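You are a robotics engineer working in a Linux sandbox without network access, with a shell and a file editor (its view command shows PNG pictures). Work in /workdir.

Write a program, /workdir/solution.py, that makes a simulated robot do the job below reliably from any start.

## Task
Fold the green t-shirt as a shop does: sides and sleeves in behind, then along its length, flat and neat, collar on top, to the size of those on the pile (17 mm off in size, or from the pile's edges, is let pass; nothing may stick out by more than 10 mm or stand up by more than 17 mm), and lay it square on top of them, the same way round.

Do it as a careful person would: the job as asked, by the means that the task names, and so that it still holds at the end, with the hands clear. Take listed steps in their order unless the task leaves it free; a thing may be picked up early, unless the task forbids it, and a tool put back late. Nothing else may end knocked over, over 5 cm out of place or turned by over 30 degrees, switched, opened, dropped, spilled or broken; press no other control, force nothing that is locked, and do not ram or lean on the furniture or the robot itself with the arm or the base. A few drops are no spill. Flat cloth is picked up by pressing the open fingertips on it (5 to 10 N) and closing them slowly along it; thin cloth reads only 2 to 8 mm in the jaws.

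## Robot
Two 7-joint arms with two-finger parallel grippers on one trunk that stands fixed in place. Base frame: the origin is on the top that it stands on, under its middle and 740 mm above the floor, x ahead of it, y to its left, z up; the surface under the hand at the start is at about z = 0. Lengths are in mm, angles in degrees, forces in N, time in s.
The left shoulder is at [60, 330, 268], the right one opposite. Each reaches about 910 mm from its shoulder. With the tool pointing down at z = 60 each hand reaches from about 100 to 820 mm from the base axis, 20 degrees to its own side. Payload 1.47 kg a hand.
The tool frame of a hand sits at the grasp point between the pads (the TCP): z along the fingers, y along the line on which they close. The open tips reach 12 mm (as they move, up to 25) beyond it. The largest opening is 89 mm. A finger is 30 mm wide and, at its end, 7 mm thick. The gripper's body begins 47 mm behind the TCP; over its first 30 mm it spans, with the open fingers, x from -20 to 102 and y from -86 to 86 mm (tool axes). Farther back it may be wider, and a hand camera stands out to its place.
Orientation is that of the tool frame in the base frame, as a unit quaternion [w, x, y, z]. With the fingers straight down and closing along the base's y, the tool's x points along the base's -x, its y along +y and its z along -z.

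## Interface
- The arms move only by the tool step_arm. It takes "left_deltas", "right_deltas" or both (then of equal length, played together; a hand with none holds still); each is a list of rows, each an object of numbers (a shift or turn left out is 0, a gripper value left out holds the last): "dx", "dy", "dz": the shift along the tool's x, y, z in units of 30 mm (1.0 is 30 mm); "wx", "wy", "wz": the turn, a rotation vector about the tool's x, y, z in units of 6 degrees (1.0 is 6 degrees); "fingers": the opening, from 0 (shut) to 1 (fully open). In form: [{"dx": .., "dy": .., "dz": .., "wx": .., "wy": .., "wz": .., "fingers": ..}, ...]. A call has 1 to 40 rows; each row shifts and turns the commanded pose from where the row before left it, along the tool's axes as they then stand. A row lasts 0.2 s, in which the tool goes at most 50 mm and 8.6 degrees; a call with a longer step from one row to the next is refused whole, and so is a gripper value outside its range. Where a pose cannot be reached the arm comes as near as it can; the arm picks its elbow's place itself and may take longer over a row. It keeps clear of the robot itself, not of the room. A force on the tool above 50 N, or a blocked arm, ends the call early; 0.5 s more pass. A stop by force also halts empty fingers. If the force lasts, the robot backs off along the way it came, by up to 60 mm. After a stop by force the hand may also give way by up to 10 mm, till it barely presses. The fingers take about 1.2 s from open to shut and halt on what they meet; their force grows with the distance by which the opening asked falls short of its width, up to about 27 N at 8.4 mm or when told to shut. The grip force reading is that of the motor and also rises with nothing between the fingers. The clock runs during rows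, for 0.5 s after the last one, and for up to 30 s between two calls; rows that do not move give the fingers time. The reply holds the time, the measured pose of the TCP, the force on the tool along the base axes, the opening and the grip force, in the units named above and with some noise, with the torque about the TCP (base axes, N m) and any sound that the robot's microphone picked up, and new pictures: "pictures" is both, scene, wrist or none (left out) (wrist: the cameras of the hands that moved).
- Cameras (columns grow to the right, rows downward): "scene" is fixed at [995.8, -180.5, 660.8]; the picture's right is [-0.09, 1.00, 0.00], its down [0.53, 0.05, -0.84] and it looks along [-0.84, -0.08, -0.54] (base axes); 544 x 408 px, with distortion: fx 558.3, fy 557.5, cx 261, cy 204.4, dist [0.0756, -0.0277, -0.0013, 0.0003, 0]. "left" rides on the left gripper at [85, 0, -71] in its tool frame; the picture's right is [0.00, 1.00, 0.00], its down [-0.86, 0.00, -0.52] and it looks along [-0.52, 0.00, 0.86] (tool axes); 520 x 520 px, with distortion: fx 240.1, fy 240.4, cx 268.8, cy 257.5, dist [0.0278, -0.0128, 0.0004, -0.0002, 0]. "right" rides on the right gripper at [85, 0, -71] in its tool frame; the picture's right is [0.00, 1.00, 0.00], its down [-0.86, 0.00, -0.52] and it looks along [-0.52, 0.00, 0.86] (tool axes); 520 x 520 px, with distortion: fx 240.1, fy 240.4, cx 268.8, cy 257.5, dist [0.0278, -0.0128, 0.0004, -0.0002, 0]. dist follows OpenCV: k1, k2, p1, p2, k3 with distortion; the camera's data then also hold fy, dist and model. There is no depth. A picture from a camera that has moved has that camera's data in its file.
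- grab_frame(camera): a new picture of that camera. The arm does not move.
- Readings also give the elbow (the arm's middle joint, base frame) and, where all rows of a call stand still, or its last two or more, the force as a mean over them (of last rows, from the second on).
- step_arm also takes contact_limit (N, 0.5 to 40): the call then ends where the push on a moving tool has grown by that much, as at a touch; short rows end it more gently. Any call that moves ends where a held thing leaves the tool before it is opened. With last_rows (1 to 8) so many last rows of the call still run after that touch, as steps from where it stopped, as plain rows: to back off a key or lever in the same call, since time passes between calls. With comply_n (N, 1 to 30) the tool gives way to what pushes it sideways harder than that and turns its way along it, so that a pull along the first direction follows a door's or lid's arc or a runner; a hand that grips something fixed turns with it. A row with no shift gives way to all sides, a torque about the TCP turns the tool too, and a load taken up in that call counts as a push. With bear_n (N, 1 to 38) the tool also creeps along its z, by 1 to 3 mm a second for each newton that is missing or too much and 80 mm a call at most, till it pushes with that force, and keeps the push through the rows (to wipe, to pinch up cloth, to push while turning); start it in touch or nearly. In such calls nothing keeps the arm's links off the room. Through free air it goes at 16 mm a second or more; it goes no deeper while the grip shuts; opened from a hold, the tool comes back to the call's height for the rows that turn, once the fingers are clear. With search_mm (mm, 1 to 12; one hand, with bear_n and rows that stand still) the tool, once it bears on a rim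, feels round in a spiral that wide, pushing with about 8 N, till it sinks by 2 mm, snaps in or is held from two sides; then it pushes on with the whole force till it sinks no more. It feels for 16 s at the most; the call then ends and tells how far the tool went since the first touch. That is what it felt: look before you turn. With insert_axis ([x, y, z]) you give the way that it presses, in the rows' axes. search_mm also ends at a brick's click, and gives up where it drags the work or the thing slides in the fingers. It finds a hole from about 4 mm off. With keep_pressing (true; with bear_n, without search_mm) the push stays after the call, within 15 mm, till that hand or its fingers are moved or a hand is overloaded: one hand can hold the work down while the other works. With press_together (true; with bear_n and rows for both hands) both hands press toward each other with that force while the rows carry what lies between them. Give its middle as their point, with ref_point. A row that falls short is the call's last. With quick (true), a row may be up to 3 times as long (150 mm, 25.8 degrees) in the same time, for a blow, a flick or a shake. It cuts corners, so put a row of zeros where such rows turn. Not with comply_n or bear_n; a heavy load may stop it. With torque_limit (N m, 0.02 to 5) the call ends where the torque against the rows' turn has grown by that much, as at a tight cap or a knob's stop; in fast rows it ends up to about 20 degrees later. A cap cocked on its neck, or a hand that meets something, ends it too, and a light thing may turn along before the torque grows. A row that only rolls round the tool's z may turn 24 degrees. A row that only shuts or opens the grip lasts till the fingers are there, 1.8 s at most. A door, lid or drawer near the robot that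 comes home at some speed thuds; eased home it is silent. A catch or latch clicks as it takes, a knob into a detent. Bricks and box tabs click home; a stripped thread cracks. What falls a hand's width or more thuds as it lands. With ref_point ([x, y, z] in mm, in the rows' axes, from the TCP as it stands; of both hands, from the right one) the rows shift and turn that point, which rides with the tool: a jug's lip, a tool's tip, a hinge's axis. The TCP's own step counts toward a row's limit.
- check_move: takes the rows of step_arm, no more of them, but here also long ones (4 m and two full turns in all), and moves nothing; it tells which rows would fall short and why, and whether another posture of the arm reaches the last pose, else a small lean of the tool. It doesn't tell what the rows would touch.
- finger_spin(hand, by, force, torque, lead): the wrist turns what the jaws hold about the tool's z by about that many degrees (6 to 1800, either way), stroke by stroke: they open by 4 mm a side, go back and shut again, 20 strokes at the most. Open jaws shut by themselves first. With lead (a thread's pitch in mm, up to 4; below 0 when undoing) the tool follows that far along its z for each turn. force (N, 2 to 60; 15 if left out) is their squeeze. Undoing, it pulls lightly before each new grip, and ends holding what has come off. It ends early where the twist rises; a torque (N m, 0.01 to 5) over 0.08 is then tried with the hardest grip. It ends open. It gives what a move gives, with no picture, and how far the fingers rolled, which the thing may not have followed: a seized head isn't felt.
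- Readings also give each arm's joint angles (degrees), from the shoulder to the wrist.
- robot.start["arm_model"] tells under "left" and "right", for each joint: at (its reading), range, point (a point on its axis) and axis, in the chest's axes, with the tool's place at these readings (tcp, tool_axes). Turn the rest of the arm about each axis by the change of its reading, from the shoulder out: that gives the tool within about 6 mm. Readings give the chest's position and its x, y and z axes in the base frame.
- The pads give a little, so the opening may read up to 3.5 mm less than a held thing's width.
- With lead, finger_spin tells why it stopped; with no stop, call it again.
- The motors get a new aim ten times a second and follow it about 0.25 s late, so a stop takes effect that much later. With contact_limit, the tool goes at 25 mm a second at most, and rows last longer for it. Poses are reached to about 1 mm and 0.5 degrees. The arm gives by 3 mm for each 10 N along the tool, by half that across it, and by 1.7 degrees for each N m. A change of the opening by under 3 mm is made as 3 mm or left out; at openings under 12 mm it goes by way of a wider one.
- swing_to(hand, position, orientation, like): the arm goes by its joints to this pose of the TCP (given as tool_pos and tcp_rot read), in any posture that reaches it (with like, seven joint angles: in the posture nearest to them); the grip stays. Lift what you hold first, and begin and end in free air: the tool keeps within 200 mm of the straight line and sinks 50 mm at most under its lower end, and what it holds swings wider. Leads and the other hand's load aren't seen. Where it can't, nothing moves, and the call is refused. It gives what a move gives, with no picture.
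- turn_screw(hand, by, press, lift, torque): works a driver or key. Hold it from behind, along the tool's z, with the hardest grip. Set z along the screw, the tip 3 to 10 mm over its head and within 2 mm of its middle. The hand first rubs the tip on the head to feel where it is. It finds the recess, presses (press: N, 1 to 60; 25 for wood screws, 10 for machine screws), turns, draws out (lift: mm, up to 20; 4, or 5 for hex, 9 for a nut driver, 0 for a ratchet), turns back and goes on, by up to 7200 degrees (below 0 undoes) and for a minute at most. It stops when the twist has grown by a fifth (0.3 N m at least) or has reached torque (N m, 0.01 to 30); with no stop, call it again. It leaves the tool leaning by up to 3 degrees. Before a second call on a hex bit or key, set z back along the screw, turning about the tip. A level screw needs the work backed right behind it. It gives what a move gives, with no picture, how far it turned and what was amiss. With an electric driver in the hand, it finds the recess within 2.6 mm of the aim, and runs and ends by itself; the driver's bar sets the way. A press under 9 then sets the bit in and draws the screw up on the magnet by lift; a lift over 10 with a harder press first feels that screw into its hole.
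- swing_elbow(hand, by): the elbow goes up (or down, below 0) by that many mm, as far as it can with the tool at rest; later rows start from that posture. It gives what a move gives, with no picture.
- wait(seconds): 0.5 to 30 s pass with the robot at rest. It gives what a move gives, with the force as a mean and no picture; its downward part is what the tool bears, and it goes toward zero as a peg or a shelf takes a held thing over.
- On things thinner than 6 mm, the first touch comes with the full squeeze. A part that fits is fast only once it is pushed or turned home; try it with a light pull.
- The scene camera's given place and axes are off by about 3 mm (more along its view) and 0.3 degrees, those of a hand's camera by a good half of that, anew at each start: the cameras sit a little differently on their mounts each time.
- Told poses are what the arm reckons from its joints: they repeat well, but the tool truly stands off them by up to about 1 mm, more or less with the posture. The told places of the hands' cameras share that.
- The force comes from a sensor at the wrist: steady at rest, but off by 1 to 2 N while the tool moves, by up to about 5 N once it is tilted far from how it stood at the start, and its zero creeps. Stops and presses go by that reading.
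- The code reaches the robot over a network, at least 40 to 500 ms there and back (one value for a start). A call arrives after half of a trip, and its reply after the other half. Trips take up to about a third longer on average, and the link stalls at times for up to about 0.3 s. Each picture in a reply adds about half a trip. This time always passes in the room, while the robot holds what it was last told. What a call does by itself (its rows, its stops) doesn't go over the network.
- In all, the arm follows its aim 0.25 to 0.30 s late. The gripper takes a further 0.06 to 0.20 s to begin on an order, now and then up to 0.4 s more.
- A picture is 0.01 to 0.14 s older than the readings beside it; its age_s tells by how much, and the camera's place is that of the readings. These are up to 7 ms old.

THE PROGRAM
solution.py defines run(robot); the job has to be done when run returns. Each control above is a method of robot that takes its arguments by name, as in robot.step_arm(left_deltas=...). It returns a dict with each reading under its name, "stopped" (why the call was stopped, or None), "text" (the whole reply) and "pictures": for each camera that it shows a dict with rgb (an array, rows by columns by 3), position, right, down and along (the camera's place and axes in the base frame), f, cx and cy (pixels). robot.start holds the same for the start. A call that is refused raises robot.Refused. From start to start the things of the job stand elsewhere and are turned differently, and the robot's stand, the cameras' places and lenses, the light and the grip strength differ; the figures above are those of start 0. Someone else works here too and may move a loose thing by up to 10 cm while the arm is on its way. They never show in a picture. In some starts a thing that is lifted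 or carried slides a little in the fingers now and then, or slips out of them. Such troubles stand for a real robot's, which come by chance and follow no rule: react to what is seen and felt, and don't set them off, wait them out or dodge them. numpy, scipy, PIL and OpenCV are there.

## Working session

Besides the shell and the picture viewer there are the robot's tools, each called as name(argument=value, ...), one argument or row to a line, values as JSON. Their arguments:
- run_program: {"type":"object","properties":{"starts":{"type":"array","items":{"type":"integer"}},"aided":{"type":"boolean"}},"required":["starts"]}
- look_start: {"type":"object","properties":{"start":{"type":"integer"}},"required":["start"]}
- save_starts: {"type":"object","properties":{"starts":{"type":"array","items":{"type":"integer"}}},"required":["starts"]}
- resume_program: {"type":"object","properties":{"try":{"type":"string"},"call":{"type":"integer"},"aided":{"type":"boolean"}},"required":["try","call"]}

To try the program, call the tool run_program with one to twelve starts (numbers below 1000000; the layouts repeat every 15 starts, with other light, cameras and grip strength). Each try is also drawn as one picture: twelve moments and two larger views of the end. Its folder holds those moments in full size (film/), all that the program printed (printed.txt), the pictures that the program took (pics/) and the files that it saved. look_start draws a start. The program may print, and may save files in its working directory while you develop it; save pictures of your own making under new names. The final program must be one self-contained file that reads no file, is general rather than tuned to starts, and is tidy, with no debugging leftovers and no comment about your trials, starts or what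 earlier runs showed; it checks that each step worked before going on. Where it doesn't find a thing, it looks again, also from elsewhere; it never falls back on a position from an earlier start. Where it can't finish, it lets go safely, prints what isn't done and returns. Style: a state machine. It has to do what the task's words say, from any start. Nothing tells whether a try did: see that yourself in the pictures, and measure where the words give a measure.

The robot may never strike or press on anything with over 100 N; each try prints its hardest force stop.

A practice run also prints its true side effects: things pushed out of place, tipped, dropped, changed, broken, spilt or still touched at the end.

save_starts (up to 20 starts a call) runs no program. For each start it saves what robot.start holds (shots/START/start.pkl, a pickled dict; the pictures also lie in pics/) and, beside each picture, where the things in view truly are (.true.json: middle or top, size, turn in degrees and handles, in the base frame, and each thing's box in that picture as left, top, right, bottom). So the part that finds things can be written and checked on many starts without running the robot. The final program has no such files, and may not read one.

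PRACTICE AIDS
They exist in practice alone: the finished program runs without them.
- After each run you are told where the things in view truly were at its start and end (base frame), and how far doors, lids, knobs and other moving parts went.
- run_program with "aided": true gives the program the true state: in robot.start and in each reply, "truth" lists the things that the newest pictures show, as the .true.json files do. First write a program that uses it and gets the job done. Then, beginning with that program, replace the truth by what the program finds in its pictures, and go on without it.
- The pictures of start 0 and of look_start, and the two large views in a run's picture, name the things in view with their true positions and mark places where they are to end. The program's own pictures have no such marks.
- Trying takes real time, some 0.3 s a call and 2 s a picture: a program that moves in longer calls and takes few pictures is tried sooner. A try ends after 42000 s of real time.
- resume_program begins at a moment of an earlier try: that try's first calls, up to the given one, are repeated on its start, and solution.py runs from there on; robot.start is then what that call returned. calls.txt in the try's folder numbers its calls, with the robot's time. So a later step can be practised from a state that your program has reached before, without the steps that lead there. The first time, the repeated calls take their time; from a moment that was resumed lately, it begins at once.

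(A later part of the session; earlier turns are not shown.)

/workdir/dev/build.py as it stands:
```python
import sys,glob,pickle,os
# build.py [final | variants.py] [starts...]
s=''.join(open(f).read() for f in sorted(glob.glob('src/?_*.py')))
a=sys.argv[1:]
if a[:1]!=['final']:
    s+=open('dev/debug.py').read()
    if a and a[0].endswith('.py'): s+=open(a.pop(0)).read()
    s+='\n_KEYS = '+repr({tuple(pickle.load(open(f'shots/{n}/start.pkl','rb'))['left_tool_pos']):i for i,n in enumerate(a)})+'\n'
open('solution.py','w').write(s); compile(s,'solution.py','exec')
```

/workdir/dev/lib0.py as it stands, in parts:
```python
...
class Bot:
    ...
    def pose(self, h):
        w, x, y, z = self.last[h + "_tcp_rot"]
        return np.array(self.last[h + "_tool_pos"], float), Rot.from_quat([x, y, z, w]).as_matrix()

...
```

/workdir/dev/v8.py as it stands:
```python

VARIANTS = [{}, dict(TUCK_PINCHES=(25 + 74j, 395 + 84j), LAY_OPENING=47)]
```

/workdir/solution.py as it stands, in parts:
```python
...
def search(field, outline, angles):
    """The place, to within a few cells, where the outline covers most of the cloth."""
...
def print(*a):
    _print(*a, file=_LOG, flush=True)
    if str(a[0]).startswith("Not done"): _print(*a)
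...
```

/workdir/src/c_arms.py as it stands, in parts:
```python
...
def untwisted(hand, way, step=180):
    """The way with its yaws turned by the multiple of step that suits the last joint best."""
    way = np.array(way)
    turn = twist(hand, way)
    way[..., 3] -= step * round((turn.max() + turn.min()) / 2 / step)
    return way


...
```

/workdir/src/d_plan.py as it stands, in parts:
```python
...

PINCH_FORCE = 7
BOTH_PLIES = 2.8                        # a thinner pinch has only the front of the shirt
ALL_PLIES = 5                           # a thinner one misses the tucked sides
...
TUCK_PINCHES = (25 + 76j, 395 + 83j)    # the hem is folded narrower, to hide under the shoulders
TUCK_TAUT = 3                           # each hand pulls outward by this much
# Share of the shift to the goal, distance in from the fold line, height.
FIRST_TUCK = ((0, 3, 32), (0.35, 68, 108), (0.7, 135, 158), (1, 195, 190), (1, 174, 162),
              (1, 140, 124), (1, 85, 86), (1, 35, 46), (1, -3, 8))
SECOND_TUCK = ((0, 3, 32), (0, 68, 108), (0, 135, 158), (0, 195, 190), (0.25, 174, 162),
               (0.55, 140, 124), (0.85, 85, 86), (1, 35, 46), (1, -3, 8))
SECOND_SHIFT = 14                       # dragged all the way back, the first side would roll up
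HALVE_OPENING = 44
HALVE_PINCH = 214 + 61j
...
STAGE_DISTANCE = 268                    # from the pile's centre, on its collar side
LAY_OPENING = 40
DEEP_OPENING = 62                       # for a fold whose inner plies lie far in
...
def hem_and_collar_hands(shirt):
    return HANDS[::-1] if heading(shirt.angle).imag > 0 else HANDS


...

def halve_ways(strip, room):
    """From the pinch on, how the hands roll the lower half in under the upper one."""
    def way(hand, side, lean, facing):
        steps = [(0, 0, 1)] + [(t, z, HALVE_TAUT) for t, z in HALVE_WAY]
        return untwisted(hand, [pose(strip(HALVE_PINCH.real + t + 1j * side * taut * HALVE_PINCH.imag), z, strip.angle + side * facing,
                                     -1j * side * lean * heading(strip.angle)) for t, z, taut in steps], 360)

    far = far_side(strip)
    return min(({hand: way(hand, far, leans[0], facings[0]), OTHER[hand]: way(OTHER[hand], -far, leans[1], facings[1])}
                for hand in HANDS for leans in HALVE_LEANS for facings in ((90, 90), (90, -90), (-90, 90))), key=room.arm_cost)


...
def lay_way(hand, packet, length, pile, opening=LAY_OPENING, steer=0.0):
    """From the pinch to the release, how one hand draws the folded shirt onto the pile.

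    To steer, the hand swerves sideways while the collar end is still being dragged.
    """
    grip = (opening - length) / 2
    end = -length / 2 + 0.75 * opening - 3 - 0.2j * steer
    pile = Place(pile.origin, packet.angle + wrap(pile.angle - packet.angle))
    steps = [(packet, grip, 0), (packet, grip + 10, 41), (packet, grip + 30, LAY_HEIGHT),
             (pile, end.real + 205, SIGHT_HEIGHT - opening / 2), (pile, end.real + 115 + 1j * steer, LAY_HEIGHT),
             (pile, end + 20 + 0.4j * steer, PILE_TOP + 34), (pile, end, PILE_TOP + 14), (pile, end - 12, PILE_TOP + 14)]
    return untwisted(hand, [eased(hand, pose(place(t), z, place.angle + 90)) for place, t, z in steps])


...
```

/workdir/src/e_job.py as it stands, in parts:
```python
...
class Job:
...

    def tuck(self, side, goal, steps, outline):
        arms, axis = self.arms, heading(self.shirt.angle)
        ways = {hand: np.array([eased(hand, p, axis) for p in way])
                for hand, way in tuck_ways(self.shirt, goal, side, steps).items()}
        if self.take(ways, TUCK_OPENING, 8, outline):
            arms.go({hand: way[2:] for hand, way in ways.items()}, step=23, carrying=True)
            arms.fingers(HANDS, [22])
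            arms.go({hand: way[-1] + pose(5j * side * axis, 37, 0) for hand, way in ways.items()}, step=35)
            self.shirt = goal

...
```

View /workdir/tmp/a.png

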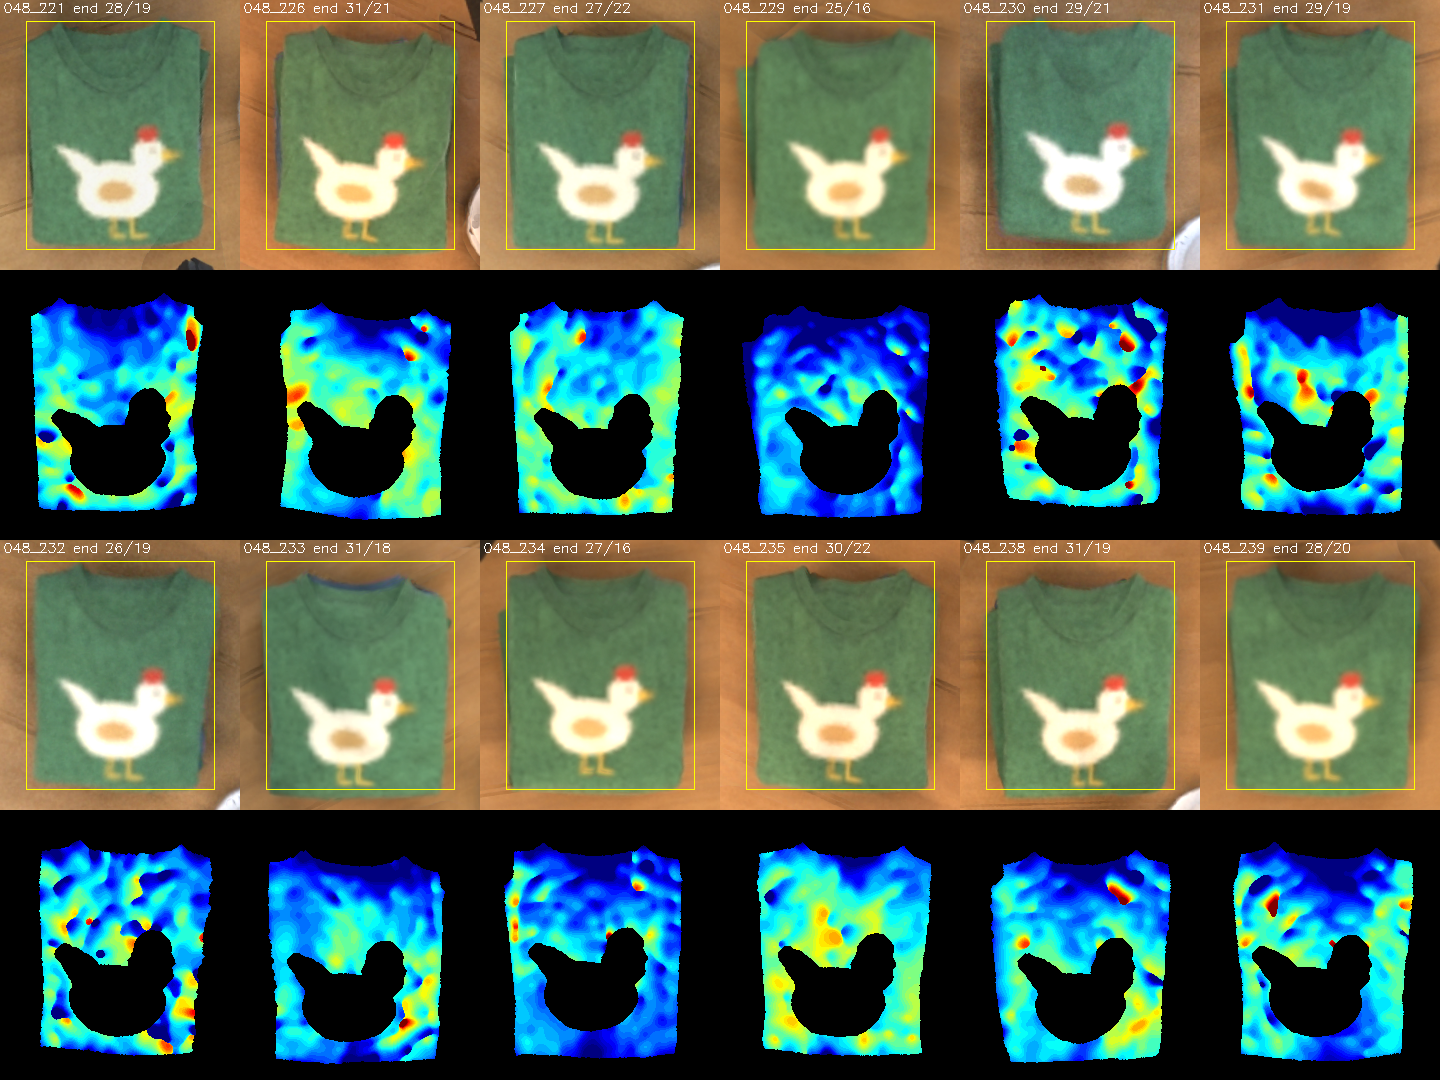

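```bash
cd /workdir && cat > tmp/half.py <<'E'
import sys,re,glob,numpy as np
for run in sys.argv[1:]:
  for f in sorted(glob.glob(f'runs/{run}_*/log.txt')):
    out=[];L=open(f).read().split('\n'); sd=None
    for l in L:
        m=re.search(r'FIT (half|strip) ok \S+ \S+ (.*?) +own (\S+) neck (\S+) top (\d+)',l)
        if not m: continue
        P=[complex(*map(float,x.split(','))) for x in re.findall(r'\(([-0-9,]*)\)',m[3]+m[4])]
        W=np.array([list(map(int,x.split('/'))) for x in m[2].split()])
        if m[1]=='half': sd=1 if W[:,1].min()<120 else -1
        if sd is None: continue
        if sd<0: W=-W[:,::-1]; P=[P[i].conjugate() for i in (1,0,3,2,4)]
        c=lambda p:f"{p.real:.0f},{p.imag:.0f}"
        if m[1]=='half': out.append(f"e1 {' '.join(map(str,W[:,1]))} hem {c(P[0]):>6} slv {c(P[3]):>7}")
        else: out.append(f"e1 {' '.join(map(str,W[:,1]))} e2 {' '.join(map(str,-W[:,0]))} hem {c(P[0]):>5} {c(P[1]):>6} slv {c(P[3]):>7} {c(P[2]):>6} n{P[4].imag:.0f} ^{m[5]}")
    if out: print(f.split('/')[1][:3],f.split('/')[1][9:],'v' if len(L[0])>2 else ' ',sd,' | '.join(out))
E
python3 tmp/half.py 039 046 048; head -qn1 runs/045_*/log.txt | cut -c1-230 | sort | uniq -c; grep -h "^TUCK_PINCHES" runs/039_start0/solution.py runs/045_start79/solution.py
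```

```text
039 0   1 e1 79 82 83 79 78 hem    6,7 slv 343,-79 | e1 86 88 89 84 86 e2 87 87 86 86 84 hem  2,25  4,-15 slv 343,-66 345,73 n-1 ^20
039 1   -1 e1 68 72 79 81 83 hem 13,-11 slv 356,-77 | e1 86 86 88 85 85 e2 85 89 87 85 85 hem  6,22 -0,-24 slv 346,-69 341,69 n-1 ^25
039 10   -1 e1 74 74 80 82 82 hem    1,2 slv 342,-75 | e1 80 82 84 83 84 e2 82 82 81 83 85 hem  2,11  5,-12 slv 341,-74 339,62 n1 ^22
039 12   1 e1 79 81 81 83 83 hem    4,7 slv 344,-77 | e1 93 89 85 85 87 e2 84 88 88 83 84 hem  1,37   5,-6 slv 342,-68 345,67 n-8 ^23
039 13   -1 e1 67 70 78 81 83 hem  9,-15 slv 352,-76 | e1 83 84 84 85 84 e2 83 84 86 83 82 hem  3,17   3,-8 slv 342,-70 346,70 n1 ^21
039 2   -1 e1 82 82 83 82 81 hem    8,3 slv 347,-76 | e1 88 86 85 84 84 e2 89 86 86 84 81 hem  4,19  1,-29 slv 343,-74 338,57 n-2 ^24
039 4   1 e1 80 82 84 81 80 hem    4,9 slv 344,-76 | e1 88 86 85 82 86 e2 86 85 86 85 83 hem  2,31  6,-10 slv 344,-69 344,72 n-1 ^22
039 5   -1 e1 64 68 76 81 83 hem 11,-12 slv 353,-75 | e1 84 83 85 85 86 e2 84 86 85 84 85 hem  7,21  2,-16 slv 347,-66 339,48 n-4 ^24
039 6   -1 e1 80 80 83 84 83 hem   6,10 slv 347,-73 | e1 83 84 83 83 84 e2 82 83 83 83 82 hem  5,12  5,-14 slv 349,-72 340,62 n-1 ^22
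039 7   -1 e1 75 77 79 84 83 hem  13,-3 slv 352,-72 | e1 90 86 86 85 85 e2 86 87 89 84 84 hem  2,24 -0,-16 slv 344,-70 339,63 n-7 ^23
039 8   -1 e1 68 72 77 81 83 hem 12,-18 slv 355,-72 | e1 84 86 88 87 86 e2 89 86 87 86 88 hem  1,20  3,-21 slv 340,-62 344,66 n-3 ^21
039 9   -1 e1 75 77 81 83 81 hem    8,7 slv 349,-67 | e1 90 83 81 83 85 e2 84 83 84 84 80 hem  3,47  5,-14 slv 341,-64 338,57 n0 ^38
046 210   1 e1 81 82 84 83 83 hem   4,16 slv 343,-72 | e1 88 84 82 81 84 e2 82 85 85 83 79 hem  1,22   2,-8 slv 342,-78 344,70 n2 ^23
046 211   -1 e1 80 81 83 81 79 hem    5,5 slv 329,-69 | e1 81 81 78 75 75 e2 82 81 82 83 81 hem  2,13  3,-16 slv 338,-85 340,43 n-1 ^25
046 212   -1 e1 68 70 76 82 86 hem 13,-13 slv 359,-78 | e1 84 82 83 83 84 e2 82 83 84 82 83 hem  9,20   4,-6 slv 364,-31 339,53 n-4 ^24
046 213   1 e1 79 80 81 82 80 hem    3,9 slv 335,-72 | e1 86 83 82 81 83 e2 84 84 84 80 78 hem -1,21  5,-18 slv 339,-77 341,66 n2 ^24
046 214   1 e1 79 79 78 82 80 hem    5,4 slv 339,-75 | e1 84 82 81 81 83 e2 81 83 85 79 77 hem   4,6   5,-5 slv 347,-80 345,68 n1 ^22
046 218   -1 e1 71 75 79 82 82 hem    2,6 slv 342,-81 | e1 81 82 82 82 84 e2 81 82 81 79 76 hem -1,13  -2,-9 slv 343,-80 337,58 n1 ^23
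046 219   -1 e1 72 75 79 80 81 hem   3,-2 slv 333,-50 | e1 81 84 85 83 82 e2 84 84 83 84 82 hem  1,20   4,-8 slv 338,-67 341,67 n2 ^23
046 220   -1 e1 78 79 82 85 84 hem    7,1 slv 347,-71 | e1 83 83 83 82 85 e2 83 82 82 83 81 hem   4,3  3,-14 slv 347,-77 334,51 n-0 ^22
046 222   1 e1 80 83 84 81 79 hem    5,9 slv 333,-65 | e1 82 83 80 78 80 e2 82 81 82 83 80 hem  0,21  10,-1 slv 341,-76 352,65 n-1 ^24
046 223   -1 e1 73 75 77 82 81 hem   11,0 slv 356,-74 | e1 84 81 82 80 83 e2 83 81 83 80 79 hem  6,15  3,-11 slv 348,-78 339,46 n-2 ^24
046 224   -1 e1 75 76 79 83 84 hem   10,1 slv 349,-76 | e1 79 78 80 81 83 e2 80 80 81 78 77 hem   6,6  5,-10 slv 348,-81 342,61 n-2 ^23
048 221   -1 e1 73 76 81 83 82 hem  8,-11 slv 354,-75 | e1 80 81 81 81 81 e2 81 80 79 81 83 hem   3,3  3,-18 slv 345,-81 338,51 n1 ^23
048 226 v -1 e1 71 73 80 82 83 hem 13,-13 slv 354,-76 | e1 87 84 84 83 83 e2 83 85 86 83 82 hem  2,34  10,-9 slv 337,-74 342,52 n-2 ^23
048 227   -1 e1 78 80 83 81 81 hem   8,-2 slv 346,-66 | e1 80 82 83 81 82 e2 83 82 81 81 82 hem   5,0  8,-15 slv 342,-77 338,52 n4 ^22
048 229 v 1 e1 65 69 73 77 82 hem 12,-15 slv 340,-45 | e1 87 89 86 85 86 e2 82 87 88 85 85 hem  3,40 12,-10 slv 323,-38 355,69 n-4 ^24
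048 230   -1 e1 75 77 81 80 84 hem  13,-4 slv 353,-70 | e1 78 80 81 80 84 e2 79 80 81 81 84 hem   9,6  5,-10 slv 350,-75 341,61 n4 ^23
048 231 v -1 e1 69 72 79 81 83 hem 14,-17 slv 357,-73 | e1 84 84 86 83 84 e2 84 84 82 83 83 hem  0,28 10,-16 slv 337,-72 347,58 n2 ^22
048 232   -1 e1 72 75 81 82 81 hem 13,-11 slv 354,-73 | e1 78 79 81 82 84 e2 79 79 81 81 83 hem   7,2   8,-5 slv 351,-77 344,61 n4 ^23
048 233 v -1 e1 65 70 76 79 82 hem 14,-12 slv 352,-71 | e1 84 82 85 83 85 e2 87 88 84 82 84 hem  2,32  9,-16 slv 336,-71 347,65 n0 ^23
048 234   -1 e1 61 67 75 78 80 hem 12,-14 slv 355,-75 | e1 86 84 83 83 83 e2 84 83 83 83 82 hem  1,32   7,-8 slv 339,-70 339,49 n1 ^23
048 235 v -1 e1 60 67 75 81 84 hem 11,-15 slv 352,-70 | e1 85 82 84 82 86 e2 82 83 83 84 84 hem -2,31   9,-4 slv 336,-72 340,38 n8 ^25
048 238   -1 e1 66 70 77 79 83 hem 14,-15 slv 361,-78 | e1 88 84 84 82 84 e2 84 84 83 82 81 hem  1,31  8,-10 slv 339,-77 343,66 n0 ^22
048 239 v -1 e1 66 70 79 82 83 hem 13,-16 slv 355,-75 | e1 82 84 85 83 85 e2 84 83 84 84 83 hem  3,20  11,-3 slv 340,-74 349,59 n1 ^23
      4 {'S': 0}
      4 {'S': 12}
      4 {'S': 24}
TUCK_PINCHES = (25 + 78j, 395 + 81j)    # at the hem and at the shoulder
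TUCK_PINCHES = (25 + 78j, 395 + 79j)    # at the hem and at the shoulder
```

```bash
cd /workdir && cat > dev/v9.py <<'E'

def tuck_ways(shirt, goal, side, steps):
    ways = {}
    second = steps is SECOND_TUCK
    for hand, pinch, taut, k in zip(hem_and_collar_hands(shirt), P2 if second else P1, (-TUCK_TAUT, TUCK_TAUT), (K if second else 1, 1)):
        way = [pose(shirt(pinch.real + 1j * side * pinch.imag), 0, shirt.angle)]
        for share, inward, z in steps:
            local = pinch.real + taut + 1j * side * (pinch.imag - k * inward)
            z = 8 + k * (z - 8)
            way.append((1 - share) * pose(shirt(local), z, shirt.angle) + share * pose(goal(local), z, goal.angle))
        ways[hand] = untwisted(hand, way)
    return ways
P1, P2, K = (25 + 80j, 395 + 82j), (25 + 76j, 395 + 82j), 1
STOP_AT = ("halve",)
VARIANTS = [dict(K=1), dict(K=0.9), dict(K=0.8)]
E
python3 dev/build.py dev/v9.py 226 241 256 229 244 199 234 235 238 233 231 239; sed -i "s/'v' if len(L\[0\])>2 else ' '/re.sub('[^0-9.,]','',L[0])/" tmp/half.py
```

```text
(no output)
```

run_program(
  starts=[226,241,256,229,244,199,234,235,238,233,231,239],
  aided=true,
)

```text
start 226: the program ran to its end; ended at 80 s after 54 calls; force stops 0; side effects: none; picture: runs/049_start226/film.png
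truly, at the start (base frame, mm): green t-shirt middle [266.0, 61.0, 2.0], its own corners (two of the hem, then the upper outer ends) [[60.0, -136.0, 2.0], [387.0, -197.0, 2.0], [535.0, 127.0, 3.0], [39.0, 220.0, 3.0]], the middle of its top edge [303.0, 260.0, 2.0], 100% lying open; folded blue t-shirt middle [65.0, 541.0, 31.0], turned -67.0 degrees; folded yellow t-shirt middle [77.0, 537.0, 10.0], turned -69.0 degrees
truly, at the end (base frame, mm): green t-shirt middle [370.0, 40.0, 8.0], its own corners (two of the hem, then the upper outer ends) [[312.0, -184.0, 2.0], [342.0, -188.0, 2.0], [309.0, 165.0, 1.0], [451.0, 135.0, 5.0]], the middle of its top edge [402.0, 238.0, 2.0], 49% lying open

start 241: the program ran to its end; ended at 113 s after 61 calls; force stops 0; side effects: none; picture: runs/049_start241/film.png
truly, at the start (base frame, mm): green t-shirt middle [266.0, 61.0, 2.0], its own corners (two of the hem, then the upper outer ends) [[60.0, -136.0, 2.0], [387.0, -197.0, 2.0], [535.0, 127.0, 3.0], [39.0, 220.0, 3.0]], the middle of its top edge [303.0, 260.0, 2.0], 100% lying open
truly, at the end (base frame, mm): green t-shirt middle [367.0, 36.0, 7.0], its own corners (two of the hem, then the upper outer ends) [[319.0, -188.0, 2.0], [334.0, -187.0, 2.0], [311.0, 162.0, 1.0], [448.0, 136.0, 5.0]], the middle of its top edge [396.0, 232.0, 2.0], 47% lying open

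start 256: the program ran to its end; ended at 93 s after 61 calls; force stops 0; side effects: none; picture: runs/049_start256/film.png
truly, at the start (base frame, mm): green t-shirt middle [266.0, 61.0, 2.0], its own corners (two of the hem, then the upper outer ends) [[60.0, -136.0, 2.0], [387.0, -197.0, 2.0], [535.0, 127.0, 3.0], [39.0, 220.0, 3.0]], the middle of its top edge [303.0, 260.0, 2.0], 100% lying open
truly, at the end (base frame, mm): green t-shirt middle [355.0, 44.0, 8.0], its own corners (two of the hem, then the upper outer ends) [[303.0, -181.0, 2.0], [326.0, -181.0, 2.0], [292.0, 172.0, 1.0], [422.0, 144.0, 9.0]], the middle of its top edge [386.0, 238.0, 2.0], 48% lying open

start 229: the program ran to its end; ended at 81 s after 44 calls; force stops 0; side effects: none; picture: runs/049_start229/film.png
truly, at the start (base frame, mm): green t-shirt middle [271.0, -152.0, 2.0], its own corners (two of the hem, then the upper outer ends) [[193.0, 122.0, 2.0], [-14.0, -138.0, 2.0], [203.0, -421.0, 3.0], [517.0, -26.0, 3.0]], the middle of its top edge [429.0, -279.0, 2.0], 100% lying open; folded blue t-shirt middle [689.0, -433.0, 31.0], turned 150.0 degrees; folded yellow t-shirt middle [680.0, -443.0, 10.0], turned 147.0 degrees
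truly, at the end (base frame, mm): green t-shirt middle [389.0, -150.0, 7.0], its own corners (two of the hem, then the upper outer ends) [[224.0, 16.0, 2.0], [212.0, -6.0, 2.0], [516.0, -177.0, 4.0], [416.0, -279.0, 1.0]], the middle of its top edge [541.0, -279.0, 2.0], 48% lying open; folded blue t-shirt middle [689.0, -433.0, 31.0], turned 150.0 degrees; folded yellow t-shirt middle [680.0, -443.0, 10.0], turned 147.0 degrees

start 244: the program ran to its end; ended at 78 s after 47 calls; force stops 0; side effects: none; picture: runs/049_start244/film.png
truly, at the start (base frame, mm): green t-shirt middle [271.0, -152.0, 2.0], its own corners (two of the hem, then the upper outer ends) [[193.0, 122.0, 2.0], [-14.0, -138.0, 2.0], [203.0, -421.0, 3.0], [517.0, -26.0, 3.0]], the middle of its top edge [429.0, -279.0, 2.0], 100% lying open; folded blue t-shirt middle [689.0, -433.0, 31.0], turned 150.0 degrees; folded yellow t-shirt middle [680.0, -443.0, 10.0], turned 147.0 degrees
truly, at the end (base frame, mm): green t-shirt middle [390.0, -161.0, 7.0], its own corners (two of the hem, then the upper outer ends) [[219.0, -9.0, 2.0], [219.0, -12.0, 7.0], [524.0, -186.0, 5.0], [427.0, -296.0, 2.0]], the middle of its top edge [544.0, -284.0, 2.0], 46% lying open; folded blue t-shirt middle [689.0, -433.0, 31.0], turned 150.0 degrees; folded yellow t-shirt middle [680.0, -443.0, 10.0], turned 147.0 degrees

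start 199: the program ran to its end; ended at 83 s after 47 calls; force stops 0; side effects: none; picture: runs/049_start199/film.png
truly, at the start (base frame, mm): green t-shirt middle [271.0, -152.0, 2.0], its own corners (two of the hem, then the upper outer ends) [[193.0, 122.0, 2.0], [-14.0, -138.0, 2.0], [203.0, -421.0, 3.0], [517.0, -26.0, 3.0]], the middle of its top edge [429.0, -279.0, 2.0], 100% lying open; folded blue t-shirt middle [689.0, -433.0, 31.0], turned 150.0 degrees; folded yellow t-shirt middle [680.0, -443.0, 10.0], turned 147.0 degrees
truly, at the end (base frame, mm): green t-shirt middle [389.0, -151.0, 7.0], its own corners (two of the hem, then the upper outer ends) [[223.0, 3.0, 1.0], [218.0, 0.0, 6.0], [516.0, -185.0, 4.0], [423.0, -285.0, 3.0]], the middle of its top edge [541.0, -276.0, 2.0], 46% lying open; folded blue t-shirt middle [689.0, -433.0, 31.0], turned 150.0 degrees; folded yellow t-shirt middle [680.0, -443.0, 10.0], turned 147.0 degrees

start 234: the program ran to its end; ended at 70 s after 47 calls; force stops 0; side effects: none; picture: runs/049_start234/film.png
truly, at the start (base frame, mm): green t-shirt middle [297.0, 95.0, 2.0], its own corners (two of the hem, then the upper outer ends) [[194.0, -171.0, 2.0], [516.0, -87.0, 2.0], [511.0, 270.0, 3.0], [25.0, 139.0, 1.0]], the middle of its top edge [245.0, 291.0, 2.0], 100% lying open; folded blue t-shirt middle [215.0, 567.0, 31.0], turned -99.0 degrees; folded yellow t-shirt middle [223.0, 552.0, 10.0], turned -102.0 degrees
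truly, at the end (base frame, mm): green t-shirt middle [436.0, 118.0, 7.0], its own corners (two of the hem, then the upper outer ends) [[501.0, -98.0, 2.0], [527.0, -97.0, 2.0], [329.0, 198.0, 1.0], [451.0, 239.0, 5.0]], the middle of its top edge [375.0, 307.0, 2.0], 48% lying open

start 235: the program ran to its end; ended at 70 s after 45 calls; force stops 0; side effects: none; picture: runs/049_start235/film.png
truly, at the start (base frame, mm): green t-shirt middle [315.0, 102.0, 2.0], its own corners (two of the hem, then the upper outer ends) [[159.0, -137.0, 2.0], [492.0, -121.0, 2.0], [561.0, 228.0, 3.0], [57.0, 205.0, 3.0]], the middle of its top edge [305.0, 305.0, 2.0], 100% lying open; folded blue t-shirt middle [241.0, 507.0, 31.0], turned -66.0 degrees; folded yellow t-shirt middle [254.0, 503.0, 10.0], turned -69.0 degrees
truly, at the end (base frame, mm): green t-shirt middle [406.0, 69.0, 7.0], its own corners (two of the hem, then the upper outer ends) [[453.0, -154.0, 2.0], [456.0, -153.0, 2.0], [302.0, 164.0, 1.0], [425.0, 180.0, 5.0]], the middle of its top edge [361.0, 262.0, 2.0], 47% lying open; folded blue t-shirt middle [241.0, 507.0, 31.0], turned -66.0 degrees; folded yellow t-shirt middle [254.0, 503.0, 10.0], turned -69.0 degrees

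start 238: the program ran to its end; ended at 89 s after 50 calls; force stops 0; side effects: none; picture: runs/049_start238/film.png
truly, at the start (base frame, mm): green t-shirt middle [233.0, 21.0, 2.0], its own corners (two of the hem, then the upper outer ends) [[34.0, -184.0, 2.0], [364.0, -232.0, 2.0], [499.0, 98.0, 3.0], [0.0, 171.0, 3.0]], the middle of its top edge [263.0, 222.0, 2.0], 100% lying open; folded blue t-shirt middle [246.0, 481.0, 31.0], turned -92.0 degrees; folded yellow t-shirt middle [256.0, 470.0, 10.0], turned -95.0 degrees
truly, at the end (base frame, mm): green t-shirt middle [343.0, 60.0, 7.0], its own corners (two of the hem, then the upper outer ends) [[275.0, -163.0, 2.0], [280.0, -151.0, 2.0], [295.0, 196.0, 3.0], [418.0, 150.0, 5.0]], the middle of its top edge [393.0, 252.0, 2.0], 47% lying open; folded blue t-shirt middle [246.0, 481.0, 31.0], turned -92.0 degrees; folded yellow t-shirt middle [256.0, 470.0, 10.0], turned -95.0 degrees

start 233: the program ran to its end; ended at 64 s after 42 calls; force stops 0; side effects: none; picture: runs/049_start233/film.png
truly, at the start (base frame, mm): green t-shirt middle [315.0, -214.0, 2.0], its own corners (two of the hem, then the upper outer ends) [[152.0, -449.0, 2.0], [485.0, -444.0, 3.0], [565.0, -96.0, 2.0], [61.0, -104.0, 3.0]], the middle of its top edge [312.0, -12.0, 2.0], 100% lying open; folded blue t-shirt middle [220.0, 115.0, 32.0], turned -119.0 degrees; folded yellow t-shirt middle [223.0, 108.0, 11.0], turned -122.0 degrees
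truly, at the end (base frame, mm): green t-shirt middle [425.0, -214.0, 8.0], its own corners (two of the hem, then the upper outer ends) [[399.0, -442.0, 2.0], [418.0, -446.0, 2.0], [360.0, -96.0, 1.0], [494.0, -109.0, 5.0]], the middle of its top edge [439.0, -17.0, 2.0], 47% lying open; folded blue t-shirt middle [220.0, 115.0, 31.0], turned -119.0 degrees; folded yellow t-shirt middle [223.0, 108.0, 10.0], turned -122.0 degrees

start 231: the program ran to its end; ended at 66 s after 45 calls; force stops 0; side effects: none; picture: runs/049_start231/film.png
truly, at the start (base frame, mm): green t-shirt middle [265.0, 71.0, 2.0], its own corners (two of the hem, then the upper outer ends) [[100.0, -162.0, 2.0], [433.0, -159.0, 2.0], [516.0, 187.0, 3.0], [12.0, 184.0, 3.0]], the middle of its top edge [264.0, 274.0, 2.0], 100% lying open; folded blue t-shirt middle [235.0, 562.0, 31.0], turned -108.0 degrees; folded yellow t-shirt middle [241.0, 553.0, 10.0], turned -110.0 degrees
truly, at the end (base frame, mm): green t-shirt middle [381.0, 45.0, 7.0], its own corners (two of the hem, then the upper outer ends) [[398.0, -182.0, 3.0], [412.0, -180.0, 1.0], [290.0, 148.0, 1.0], [431.0, 163.0, 5.0]], the middle of its top edge [357.0, 241.0, 2.0], 46% lying open

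start 239: the program ran to its end; ended at 73 s after 45 calls; force stops 0; side effects: none; picture: runs/049_start239/film.png
truly, at the start (base frame, mm): green t-shirt middle [310.0, 92.0, 2.0], its own corners (two of the hem, then the upper outer ends) [[195.0, -169.0, 2.0], [520.0, -100.0, 2.0], [533.0, 256.0, 3.0], [39.0, 152.0, 3.0]], the middle of its top edge [268.0, 290.0, 2.0], 100% lying open; folded blue t-shirt middle [116.0, 560.0, 31.0], turned -100.0 degrees; folded yellow t-shirt middle [124.0, 546.0, 10.0], turned -103.0 degrees
truly, at the end (base frame, mm): green t-shirt middle [422.0, 96.0, 7.0], its own corners (two of the hem, then the upper outer ends) [[482.0, -126.0, 2.0], [483.0, -122.0, 2.0], [317.0, 189.0, 1.0], [449.0, 221.0, 6.0]], the middle of its top edge [370.0, 286.0, 2.0], 47% lying open
```

```bash
cd /workdir; python3 tmp/half.py 049 | sort -k3,3; python3 - <<'E'
import cv2,numpy as np
ns=[226,229,234,233,241,244,235,231,256,199,238,239]
ims=[cv2.imread(f'runs/049_start{n}/top_strip.png')[30:290,90:210] for n in ns]
cv2.imwrite('tmp/a.png',np.hstack(ims))
E
```

```text
049 199 0.8 1 e1 79 81 81 81 80 hem    6,7 slv 342,-76 | e1 77 74 72 72 76 e2 76 78 80 81 83 hem   9,9    7,4 slv 347,-86 355,50 n-4 ^25
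049 238 0.8 -1 e1 80 79 81 83 82 hem  10,-0 slv 353,-75 | e1 77 77 80 80 82 e2 78 78 78 79 78 hem 13,-7   0,-9 slv 353,-81 339,50 n-0 ^23
049 239 0.8 -1 e1 78 79 82 85 81 hem    8,4 slv 346,-68 | e1 76 78 79 80 84 e2 77 78 80 81 80 hem  9,-1   5,-3 slv 353,-77 348,58 n-0 ^25
049 256 0.8 -1 e1 79 78 80 85 82 hem   10,3 slv 345,-71 | e1 84 81 81 81 83 e2 83 81 82 80 77 hem   6,6  2,-16 slv 350,-81 342,52 n2 ^27
049 231 0.9 -1 e1 78 80 81 83 81 hem    7,5 slv 343,-71 | e1 76 77 79 79 84 e2 74 76 77 81 81 hem   9,1  8,-13 slv 350,-77 346,65 n1 ^28
049 235 0.9 -1 e1 77 78 81 84 82 hem    5,2 slv 344,-70 | e1 74 77 82 81 84 e2 77 78 78 81 84 hem  4,-5   4,-8 slv 349,-78 335,46 n3 ^21
049 241 0.9 -1 e1 77 78 83 86 80 hem    8,5 slv 342,-67 | e1 77 80 81 80 81 e2 80 77 78 79 82 hem   8,9   4,-6 slv 347,-77 346,63 n-6 ^24
049 244 0.9 1 e1 77 80 81 80 82 hem    3,7 slv 345,-75 | e1 78 78 79 76 81 e2 71 72 76 80 81 hem  7,12    9,9 slv 349,-82 356,65 n1 ^23
049 226 1 -1 e1 79 79 81 84 81 hem    8,6 slv 348,-74 | e1 85 84 84 80 81 e2 85 84 83 80 79 hem  5,11  4,-19 slv 347,-81 341,64 n-2 ^24
049 229 1 1 e1 78 80 82 81 78 hem   6,10 slv 344,-77 | e1 87 82 81 79 79 e2 81 82 83 79 79 hem  3,22   8,-3 slv 340,-81 351,62 n-0 ^23
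049 233 1 -1 e1 79 80 84 85 79 hem   11,7 slv 351,-69 | e1 80 80 81 82 83 e2 82 80 81 82 81 hem  1,14   3,-5 slv 344,-75 344,59 n-4 ^23
049 234 1 -1 e1 80 80 81 82 79 hem    6,6 slv 344,-76 | e1 84 82 80 81 83 e2 82 82 81 81 79 hem  1,19   8,-6 slv 343,-75 343,53 n3 ^24
```

View /workdir/tmp/a.png

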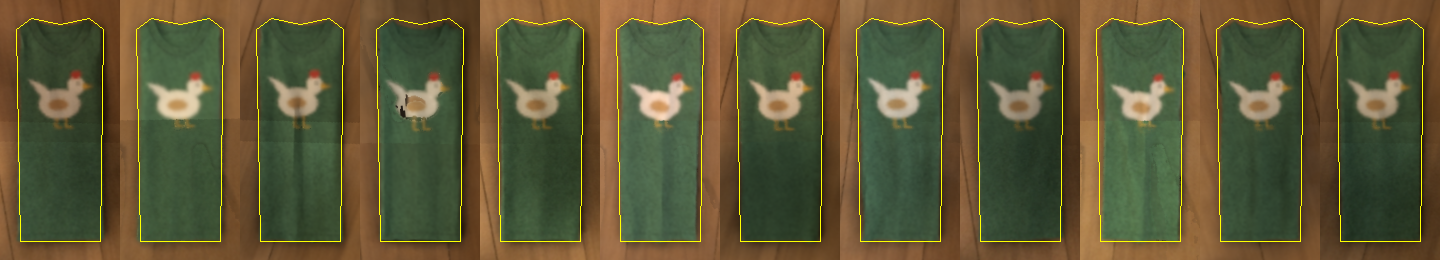

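```bash
cd /workdir && python3 - <<'E'
s=open('src/d_plan.py').read()
a=s.index("TUCK_PINCHES ="); b=s.index("HALVE_OPENING =")
s=s[:a]+'''TUCK_TAUT = 3                           # each hand pulls outward by this much
# Distance in from the fold line, height.
TUCK_SWING = np.array([(3, 32), (68, 108), (135, 158), (195, 190), (174, 162), (140, 124), (85, 86), (35, 46), (-3, 8)])
FIRST_TUCK = Tuck((25 + 80j, 395 + 82j), (1, 1), (0, 0.35, 0.7, 1, 1, 1, 1, 1, 1))
# The smaller swing leaves the hem narrower, so that it will hide under the shoulders.
SECOND_TUCK = Tuck((25 + 79j, 395 + 84j), (0.9, 1), (0, 0, 0, 0, 0.25, 0.55, 0.85, 1, 1))
SECOND_SHIFT = 12                       # dragged all the way back, the first side would roll up
'''+s[b:]
s=s.replace('''PINCH_FORCE = 7
''','''
class Tuck(NamedTuple):
    pinches: tuple      # on the fold line, at the hem and at the shoulder
    swings: tuple       # the size of the swing at each of them
    shares: tuple       # how far the shirt is moved toward its goal at each point of the swing


PINCH_FORCE = 7
''',1)
a=s.index("def tuck_ways"); b=s.index("def halve_ways")
s=s[:a]+'''def tuck_ways(shirt, goal, side, tuck):
    """From the pinch on, how the hands tuck this side under and leave the shirt at the goal."""
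    ways = {}
    for hand, pinch, swing, taut in zip(hem_and_collar_hands(shirt), tuck.pinches, tuck.swings, (-TUCK_TAUT, TUCK_TAUT)):
        way = [pose(shirt(pinch.real + 1j * side * pinch.imag), 0, shirt.angle)]
        for share, (inward, z) in zip(tuck.shares, swing * TUCK_SWING):
            local = pinch.real + taut + 1j * side * (pinch.imag - inward)
            way.append((1 - share) * pose(shirt(local), z, shirt.angle) + share * pose(goal(local), z, goal.angle))
        ways[hand] = untwisted(hand, way)
    return ways


'''+s[b:]
s=s.replace("LAY_OPENING = 40","LAY_OPENING = 42").replace("0.75 * opening - 3 -","0.75 * opening - 1 -")
open('src/d_plan.py','w').write(s)
s=open('src/e_job.py').read()
s=s.replace("def tuck(self, side, goal, steps, outline)","def tuck(self, side, goal, tuck, outline)").replace("goal, side, steps)","goal, side, tuck)")
open('src/e_job.py','w').write(s)
open('dev/v8.py','w').write('''
VARIANTS = [dict(SECOND_SHIFT=12), dict(SECOND_SHIFT=6)]
''')
E
python3 dev/build.py dev/v8.py 240 243 241 242 244 252 248 263 249 250 253 254
```

```text
Traceback (most recent call last):
  File "/workdir/dev/build.py", line 8, in <module>
    s+='\n_KEYS = '+repr({tuple(pickle.load(open(f'shots/{n}/start.pkl','rb'))['left_tool_pos']):i for i,n in enumerate(a)})+'\n'
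                                            ~~~~^^^^^^^^^^^^^^^^^^^^^^^^^^^^^
FileNotFoundError: [Errno 2] No such file or directory: 'shots/240/start.pkl'
```

run_program(
  starts=[240,243,241,242,244,252,248,263,249,250,253,254],
  aided=true,
)

```text
start 240: the program ran to its end; ended at 84 s after 46 calls; force stops 0; side effects: none; picture: runs/050_start240/film.png
truly, at the start (base frame, mm): green t-shirt middle [301.0, -170.0, 2.0], its own corners (two of the hem, then the upper outer ends) [[220.0, 103.0, 2.0], [16.0, -160.0, 2.0], [238.0, -440.0, 3.0], [546.0, -40.0, 3.0]], the middle of its top edge [462.0, -294.0, 2.0], 100% lying open; folded blue t-shirt middle [634.0, -519.0, 31.0], turned 125.0 degrees; folded yellow t-shirt middle [618.0, -514.0, 10.0], turned 123.0 degrees
truly, at the end (base frame, mm): green t-shirt middle [376.0, -154.0, 7.0], its own corners (two of the hem, then the upper outer ends) [[201.0, -9.0, 2.0], [194.0, -21.0, 7.0], [509.0, -180.0, 5.0], [417.0, -289.0, 2.0]], the middle of its top edge [532.0, -274.0, 2.0], 45% lying open; folded blue t-shirt middle [634.0, -519.0, 31.0], turned 125.0 degrees; folded yellow t-shirt middle [618.0, -514.0, 10.0], turned 123.0 degrees

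start 243: the program ran to its end; ended at 76 s after 44 calls; force stops 0; side effects: none; picture: runs/050_start243/film.png
truly, at the start (base frame, mm): green t-shirt middle [285.0, -150.0, 2.0], its own corners (two of the hem, then the upper outer ends) [[227.0, 130.0, 2.0], [2.0, -115.0, 2.0], [198.0, -413.0, 3.0], [540.0, -42.0, 3.0]], the middle of its top edge [434.0, -287.0, 2.0], 100% lying open; folded blue t-shirt middle [612.0, -398.0, 31.0], turned 129.0 degrees; folded yellow t-shirt middle [595.0, -395.0, 10.0], turned 126.0 degrees
truly, at the end (base frame, mm): green t-shirt middle [393.0, -130.0, 7.0], its own corners (two of the hem, then the upper outer ends) [[241.0, 49.0, 2.0], [225.0, 19.0, 1.0], [528.0, -159.0, 5.0], [425.0, -252.0, 1.0]], the middle of its top edge [538.0, -267.0, 2.0], 50% lying open; folded blue t-shirt middle [612.0, -398.0, 31.0], turned 129.0 degrees; folded yellow t-shirt middle [595.0, -395.0, 10.0], turned 126.0 degrees

start 241: the program ran to its end; ended at 112 s after 61 calls; force stops 0; side effects: none; picture: runs/050_start241/film.png
truly, at the start (base frame, mm): green t-shirt middle [266.0, 61.0, 2.0], its own corners (two of the hem, then the upper outer ends) [[60.0, -136.0, 2.0], [387.0, -197.0, 2.0], [535.0, 127.0, 3.0], [39.0, 220.0, 3.0]], the middle of its top edge [303.0, 260.0, 2.0], 100% lying open
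truly, at the end (base frame, mm): green t-shirt middle [368.0, 35.0, 7.0], its own corners (two of the hem, then the upper outer ends) [[322.0, -188.0, 2.0], [326.0, -189.0, 2.0], [310.0, 161.0, 1.0], [442.0, 134.0, 4.0]], the middle of its top edge [406.0, 229.0, 2.0], 47% lying open

start 242: the program ran to its end; ended at 111 s after 69 calls; force stops 0; side effects: none; picture: runs/050_start242/film.png
truly, at the start (base frame, mm): green t-shirt middle [276.0, 42.0, 2.0], its own corners (two of the hem, then the upper outer ends) [[36.0, -112.0, 2.0], [346.0, -235.0, 2.0], [553.0, 55.0, 3.0], [84.0, 241.0, 3.0]], the middle of its top edge [351.0, 230.0, 2.0], 100% lying open; folded blue t-shirt middle [177.0, 552.0, 31.0], turned -61.0 degrees; folded yellow t-shirt middle [189.0, 547.0, 10.0], turned -63.0 degrees
truly, at the end (base frame, mm): green t-shirt middle [336.0, 54.0, 8.0], its own corners (two of the hem, then the upper outer ends) [[236.0, -158.0, 2.0], [264.0, -163.0, 2.0], [306.0, 184.0, 1.0], [431.0, 135.0, 5.0]], the middle of its top edge [403.0, 240.0, 2.0], 49% lying open

start 244: the program ran to its end; ended at 75 s after 46 calls; force stops 0; side effects: none; picture: runs/050_start244/film.png
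truly, at the start (base frame, mm): green t-shirt middle [271.0, -152.0, 2.0], its own corners (two of the hem, then the upper outer ends) [[193.0, 122.0, 2.0], [-14.0, -138.0, 2.0], [203.0, -421.0, 3.0], [517.0, -26.0, 3.0]], the middle of its top edge [429.0, -279.0, 2.0], 100% lying open; folded blue t-shirt middle [689.0, -433.0, 31.0], turned 150.0 degrees; folded yellow t-shirt middle [680.0, -443.0, 10.0], turned 147.0 degrees
truly, at the end (base frame, mm): green t-shirt middle [386.0, -151.0, 7.0], its own corners (two of the hem, then the upper outer ends) [[218.0, 3.0, 2.0], [217.0, 0.0, 7.0], [518.0, -179.0, 5.0], [420.0, -285.0, 3.0]], the middle of its top edge [539.0, -276.0, 2.0], 46% lying open; folded blue t-shirt middle [689.0, -433.0, 31.0], turned 150.0 degrees; folded yellow t-shirt middle [680.0, -443.0, 10.0], turned 147.0 degrees

start 252: the program ran to its end; ended at 91 s after 54 calls; force stops 0; side effects: none; picture: runs/050_start252/film.png
truly, at the start (base frame, mm): green t-shirt middle [282.0, -143.0, 2.0], its own corners (two of the hem, then the upper outer ends) [[223.0, 136.0, 2.0], [-1.0, -110.0, 2.0], [197.0, -406.0, 3.0], [536.0, -33.0, 3.0]], the middle of its top edge [432.0, -279.0, 2.0], 100% lying open; folded blue t-shirt middle [579.0, -417.0, 31.0], turned 122.0 degrees; folded yellow t-shirt middle [565.0, -414.0, 10.0], turned 119.0 degrees
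truly, at the end (base frame, mm): green t-shirt middle [412.0, -29.0, 7.0], its own corners (two of the hem, then the upper outer ends) [[251.0, 134.0, 2.0], [251.0, 131.0, 2.0], [543.0, -64.0, 5.0], [439.0, -163.0, 4.0]], the middle of its top edge [556.0, -166.0, 2.0], 46% lying open; folded blue t-shirt middle [579.0, -417.0, 31.0], turned 122.0 degrees; folded yellow t-shirt middle [565.0, -414.0, 10.0], turned 119.0 degrees

start 248: the program ran to its end; ended at 86 s after 45 calls; force stops 0; side effects: none; picture: runs/050_start248/film.png
truly, at the start (base frame, mm): green t-shirt middle [315.0, -214.0, 2.0], its own corners (two of the hem, then the upper outer ends) [[152.0, -449.0, 2.0], [485.0, -444.0, 3.0], [565.0, -96.0, 2.0], [61.0, -104.0, 3.0]], the middle of its top edge [312.0, -12.0, 2.0], 100% lying open; folded blue t-shirt middle [220.0, 115.0, 32.0], turned -119.0 degrees; folded yellow t-shirt middle [223.0, 108.0, 11.0], turned -122.0 degrees
truly, at the end (base frame, mm): green t-shirt middle [414.0, -209.0, 7.0], its own corners (two of the hem, then the upper outer ends) [[407.0, -435.0, 7.0], [404.0, -431.0, 1.0], [341.0, -91.0, 4.0], [474.0, -95.0, 7.0]], the middle of its top edge [424.0, -15.0, 2.0], 47% lying open; folded blue t-shirt middle [220.0, 115.0, 31.0], turned -119.0 degrees; folded yellow t-shirt middle [223.0, 108.0, 10.0], turned -122.0 degrees

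start 263: the program ran to its end; ended at 92 s after 58 calls; force stops 0; side effects: none; picture: runs/050_start263/film.png
truly, at the start (base frame, mm): green t-shirt middle [315.0, -214.0, 2.0], its own corners (two of the hem, then the upper outer ends) [[152.0, -449.0, 2.0], [485.0, -444.0, 3.0], [565.0, -96.0, 2.0], [61.0, -104.0, 3.0]], the middle of its top edge [312.0, -12.0, 2.0], 100% lying open; folded blue t-shirt middle [220.0, 115.0, 32.0], turned -119.0 degrees; folded yellow t-shirt middle [223.0, 108.0, 11.0], turned -122.0 degrees
truly, at the end (base frame, mm): green t-shirt middle [407.0, -215.0, 7.0], its own corners (two of the hem, then the upper outer ends) [[399.0, -444.0, 3.0], [411.0, -438.0, 2.0], [328.0, -100.0, 1.0], [456.0, -105.0, 4.0]], the middle of its top edge [403.0, -18.0, 2.0], 46% lying open; folded blue t-shirt middle [220.0, 115.0, 31.0], turned -119.0 degrees; folded yellow t-shirt middle [223.0, 108.0, 10.0], turned -122.0 degrees

start 249: the program ran to its end; ended at 72 s after 44 calls; force stops 0; side effects: none; picture: runs/050_start249/film.png
truly, at the start (base frame, mm): green t-shirt middle [297.0, 95.0, 2.0], its own corners (two of the hem, then the upper outer ends) [[194.0, -171.0, 2.0], [516.0, -87.0, 2.0], [511.0, 270.0, 3.0], [25.0, 139.0, 1.0]], the middle of its top edge [245.0, 291.0, 2.0], 100% lying open; folded blue t-shirt middle [215.0, 567.0, 31.0], turned -99.0 degrees; folded yellow t-shirt middle [223.0, 552.0, 10.0], turned -102.0 degrees
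truly, at the end (base frame, mm): green t-shirt middle [438.0, 117.0, 8.0], its own corners (two of the hem, then the upper outer ends) [[502.0, -102.0, 9.0], [529.0, -96.0, 2.0], [332.0, 198.0, 1.0], [465.0, 243.0, 5.0]], the middle of its top edge [375.0, 306.0, 2.0], 48% lying open

start 250: the program ran to its end; ended at 93 s after 51 calls; force stops 0; side effects: none; picture: runs/050_start250/film.png
truly, at the start (base frame, mm): green t-shirt middle [315.0, 102.0, 2.0], its own corners (two of the hem, then the upper outer ends) [[159.0, -137.0, 2.0], [492.0, -121.0, 2.0], [561.0, 228.0, 3.0], [57.0, 205.0, 3.0]], the middle of its top edge [305.0, 305.0, 2.0], 100% lying open; folded blue t-shirt middle [241.0, 507.0, 31.0], turned -66.0 degrees; folded yellow t-shirt middle [254.0, 503.0, 10.0], turned -69.0 degrees
truly, at the end (base frame, mm): green t-shirt middle [411.0, 72.0, 7.0], its own corners (two of the hem, then the upper outer ends) [[459.0, -152.0, 2.0], [463.0, -150.0, 2.0], [307.0, 168.0, 1.0], [427.0, 188.0, 5.0]], the middle of its top edge [370.0, 264.0, 2.0], 47% lying open; folded blue t-shirt middle [241.0, 507.0, 31.0], turned -66.0 degrees; folded yellow t-shirt middle [254.0, 503.0, 10.0], turned -69.0 degrees

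start 253: the program ran to its end; ended at 84 s after 51 calls; force stops 0; side effects: none; picture: runs/050_start253/film.png
truly, at the start (base frame, mm): green t-shirt middle [233.0, 21.0, 2.0], its own corners (two of the hem, then the upper outer ends) [[34.0, -184.0, 2.0], [364.0, -232.0, 2.0], [499.0, 98.0, 3.0], [0.0, 171.0, 3.0]], the middle of its top edge [263.0, 222.0, 2.0], 100% lying open; folded blue t-shirt middle [246.0, 481.0, 31.0], turned -92.0 degrees
truly, at the end (base frame, mm): green t-shirt middle [351.0, 45.0, 7.0], its own corners (two of the hem, then the upper outer ends) [[319.0, -183.0, 8.0], [319.0, -172.0, 2.0], [291.0, 167.0, 4.0], [438.0, 147.0, 6.0]], the middle of its top edge [379.0, 239.0, 2.0], 46% lying open; folded blue t-shirt middle [246.0, 481.0, 31.0], turned -92.0 degrees; folded yellow t-shirt middle [256.0, 470.0, 10.0], turned -95.0 degrees

start 254: the program ran to its end; ended at 110 s after 61 calls; force stops 0; side effects: none; picture: runs/050_start254/film.png
truly, at the start (base frame, mm): green t-shirt middle [310.0, 92.0, 2.0], its own corners (two of the hem, then the upper outer ends) [[195.0, -169.0, 2.0], [520.0, -100.0, 2.0], [533.0, 256.0, 3.0], [39.0, 152.0, 3.0]], the middle of its top edge [268.0, 290.0, 2.0], 100% lying open; folded blue t-shirt middle [116.0, 560.0, 31.0], turned -100.0 degrees; folded yellow t-shirt middle [124.0, 546.0, 10.0], turned -103.0 degrees
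truly, at the end (base frame, mm): green t-shirt middle [428.0, 94.0, 7.0], its own corners (two of the hem, then the upper outer ends) [[481.0, -128.0, 2.0], [512.0, -124.0, 2.0], [329.0, 177.0, 1.0], [444.0, 210.0, 4.0]], the middle of its top edge [372.0, 285.0, 2.0], 49% lying open
```

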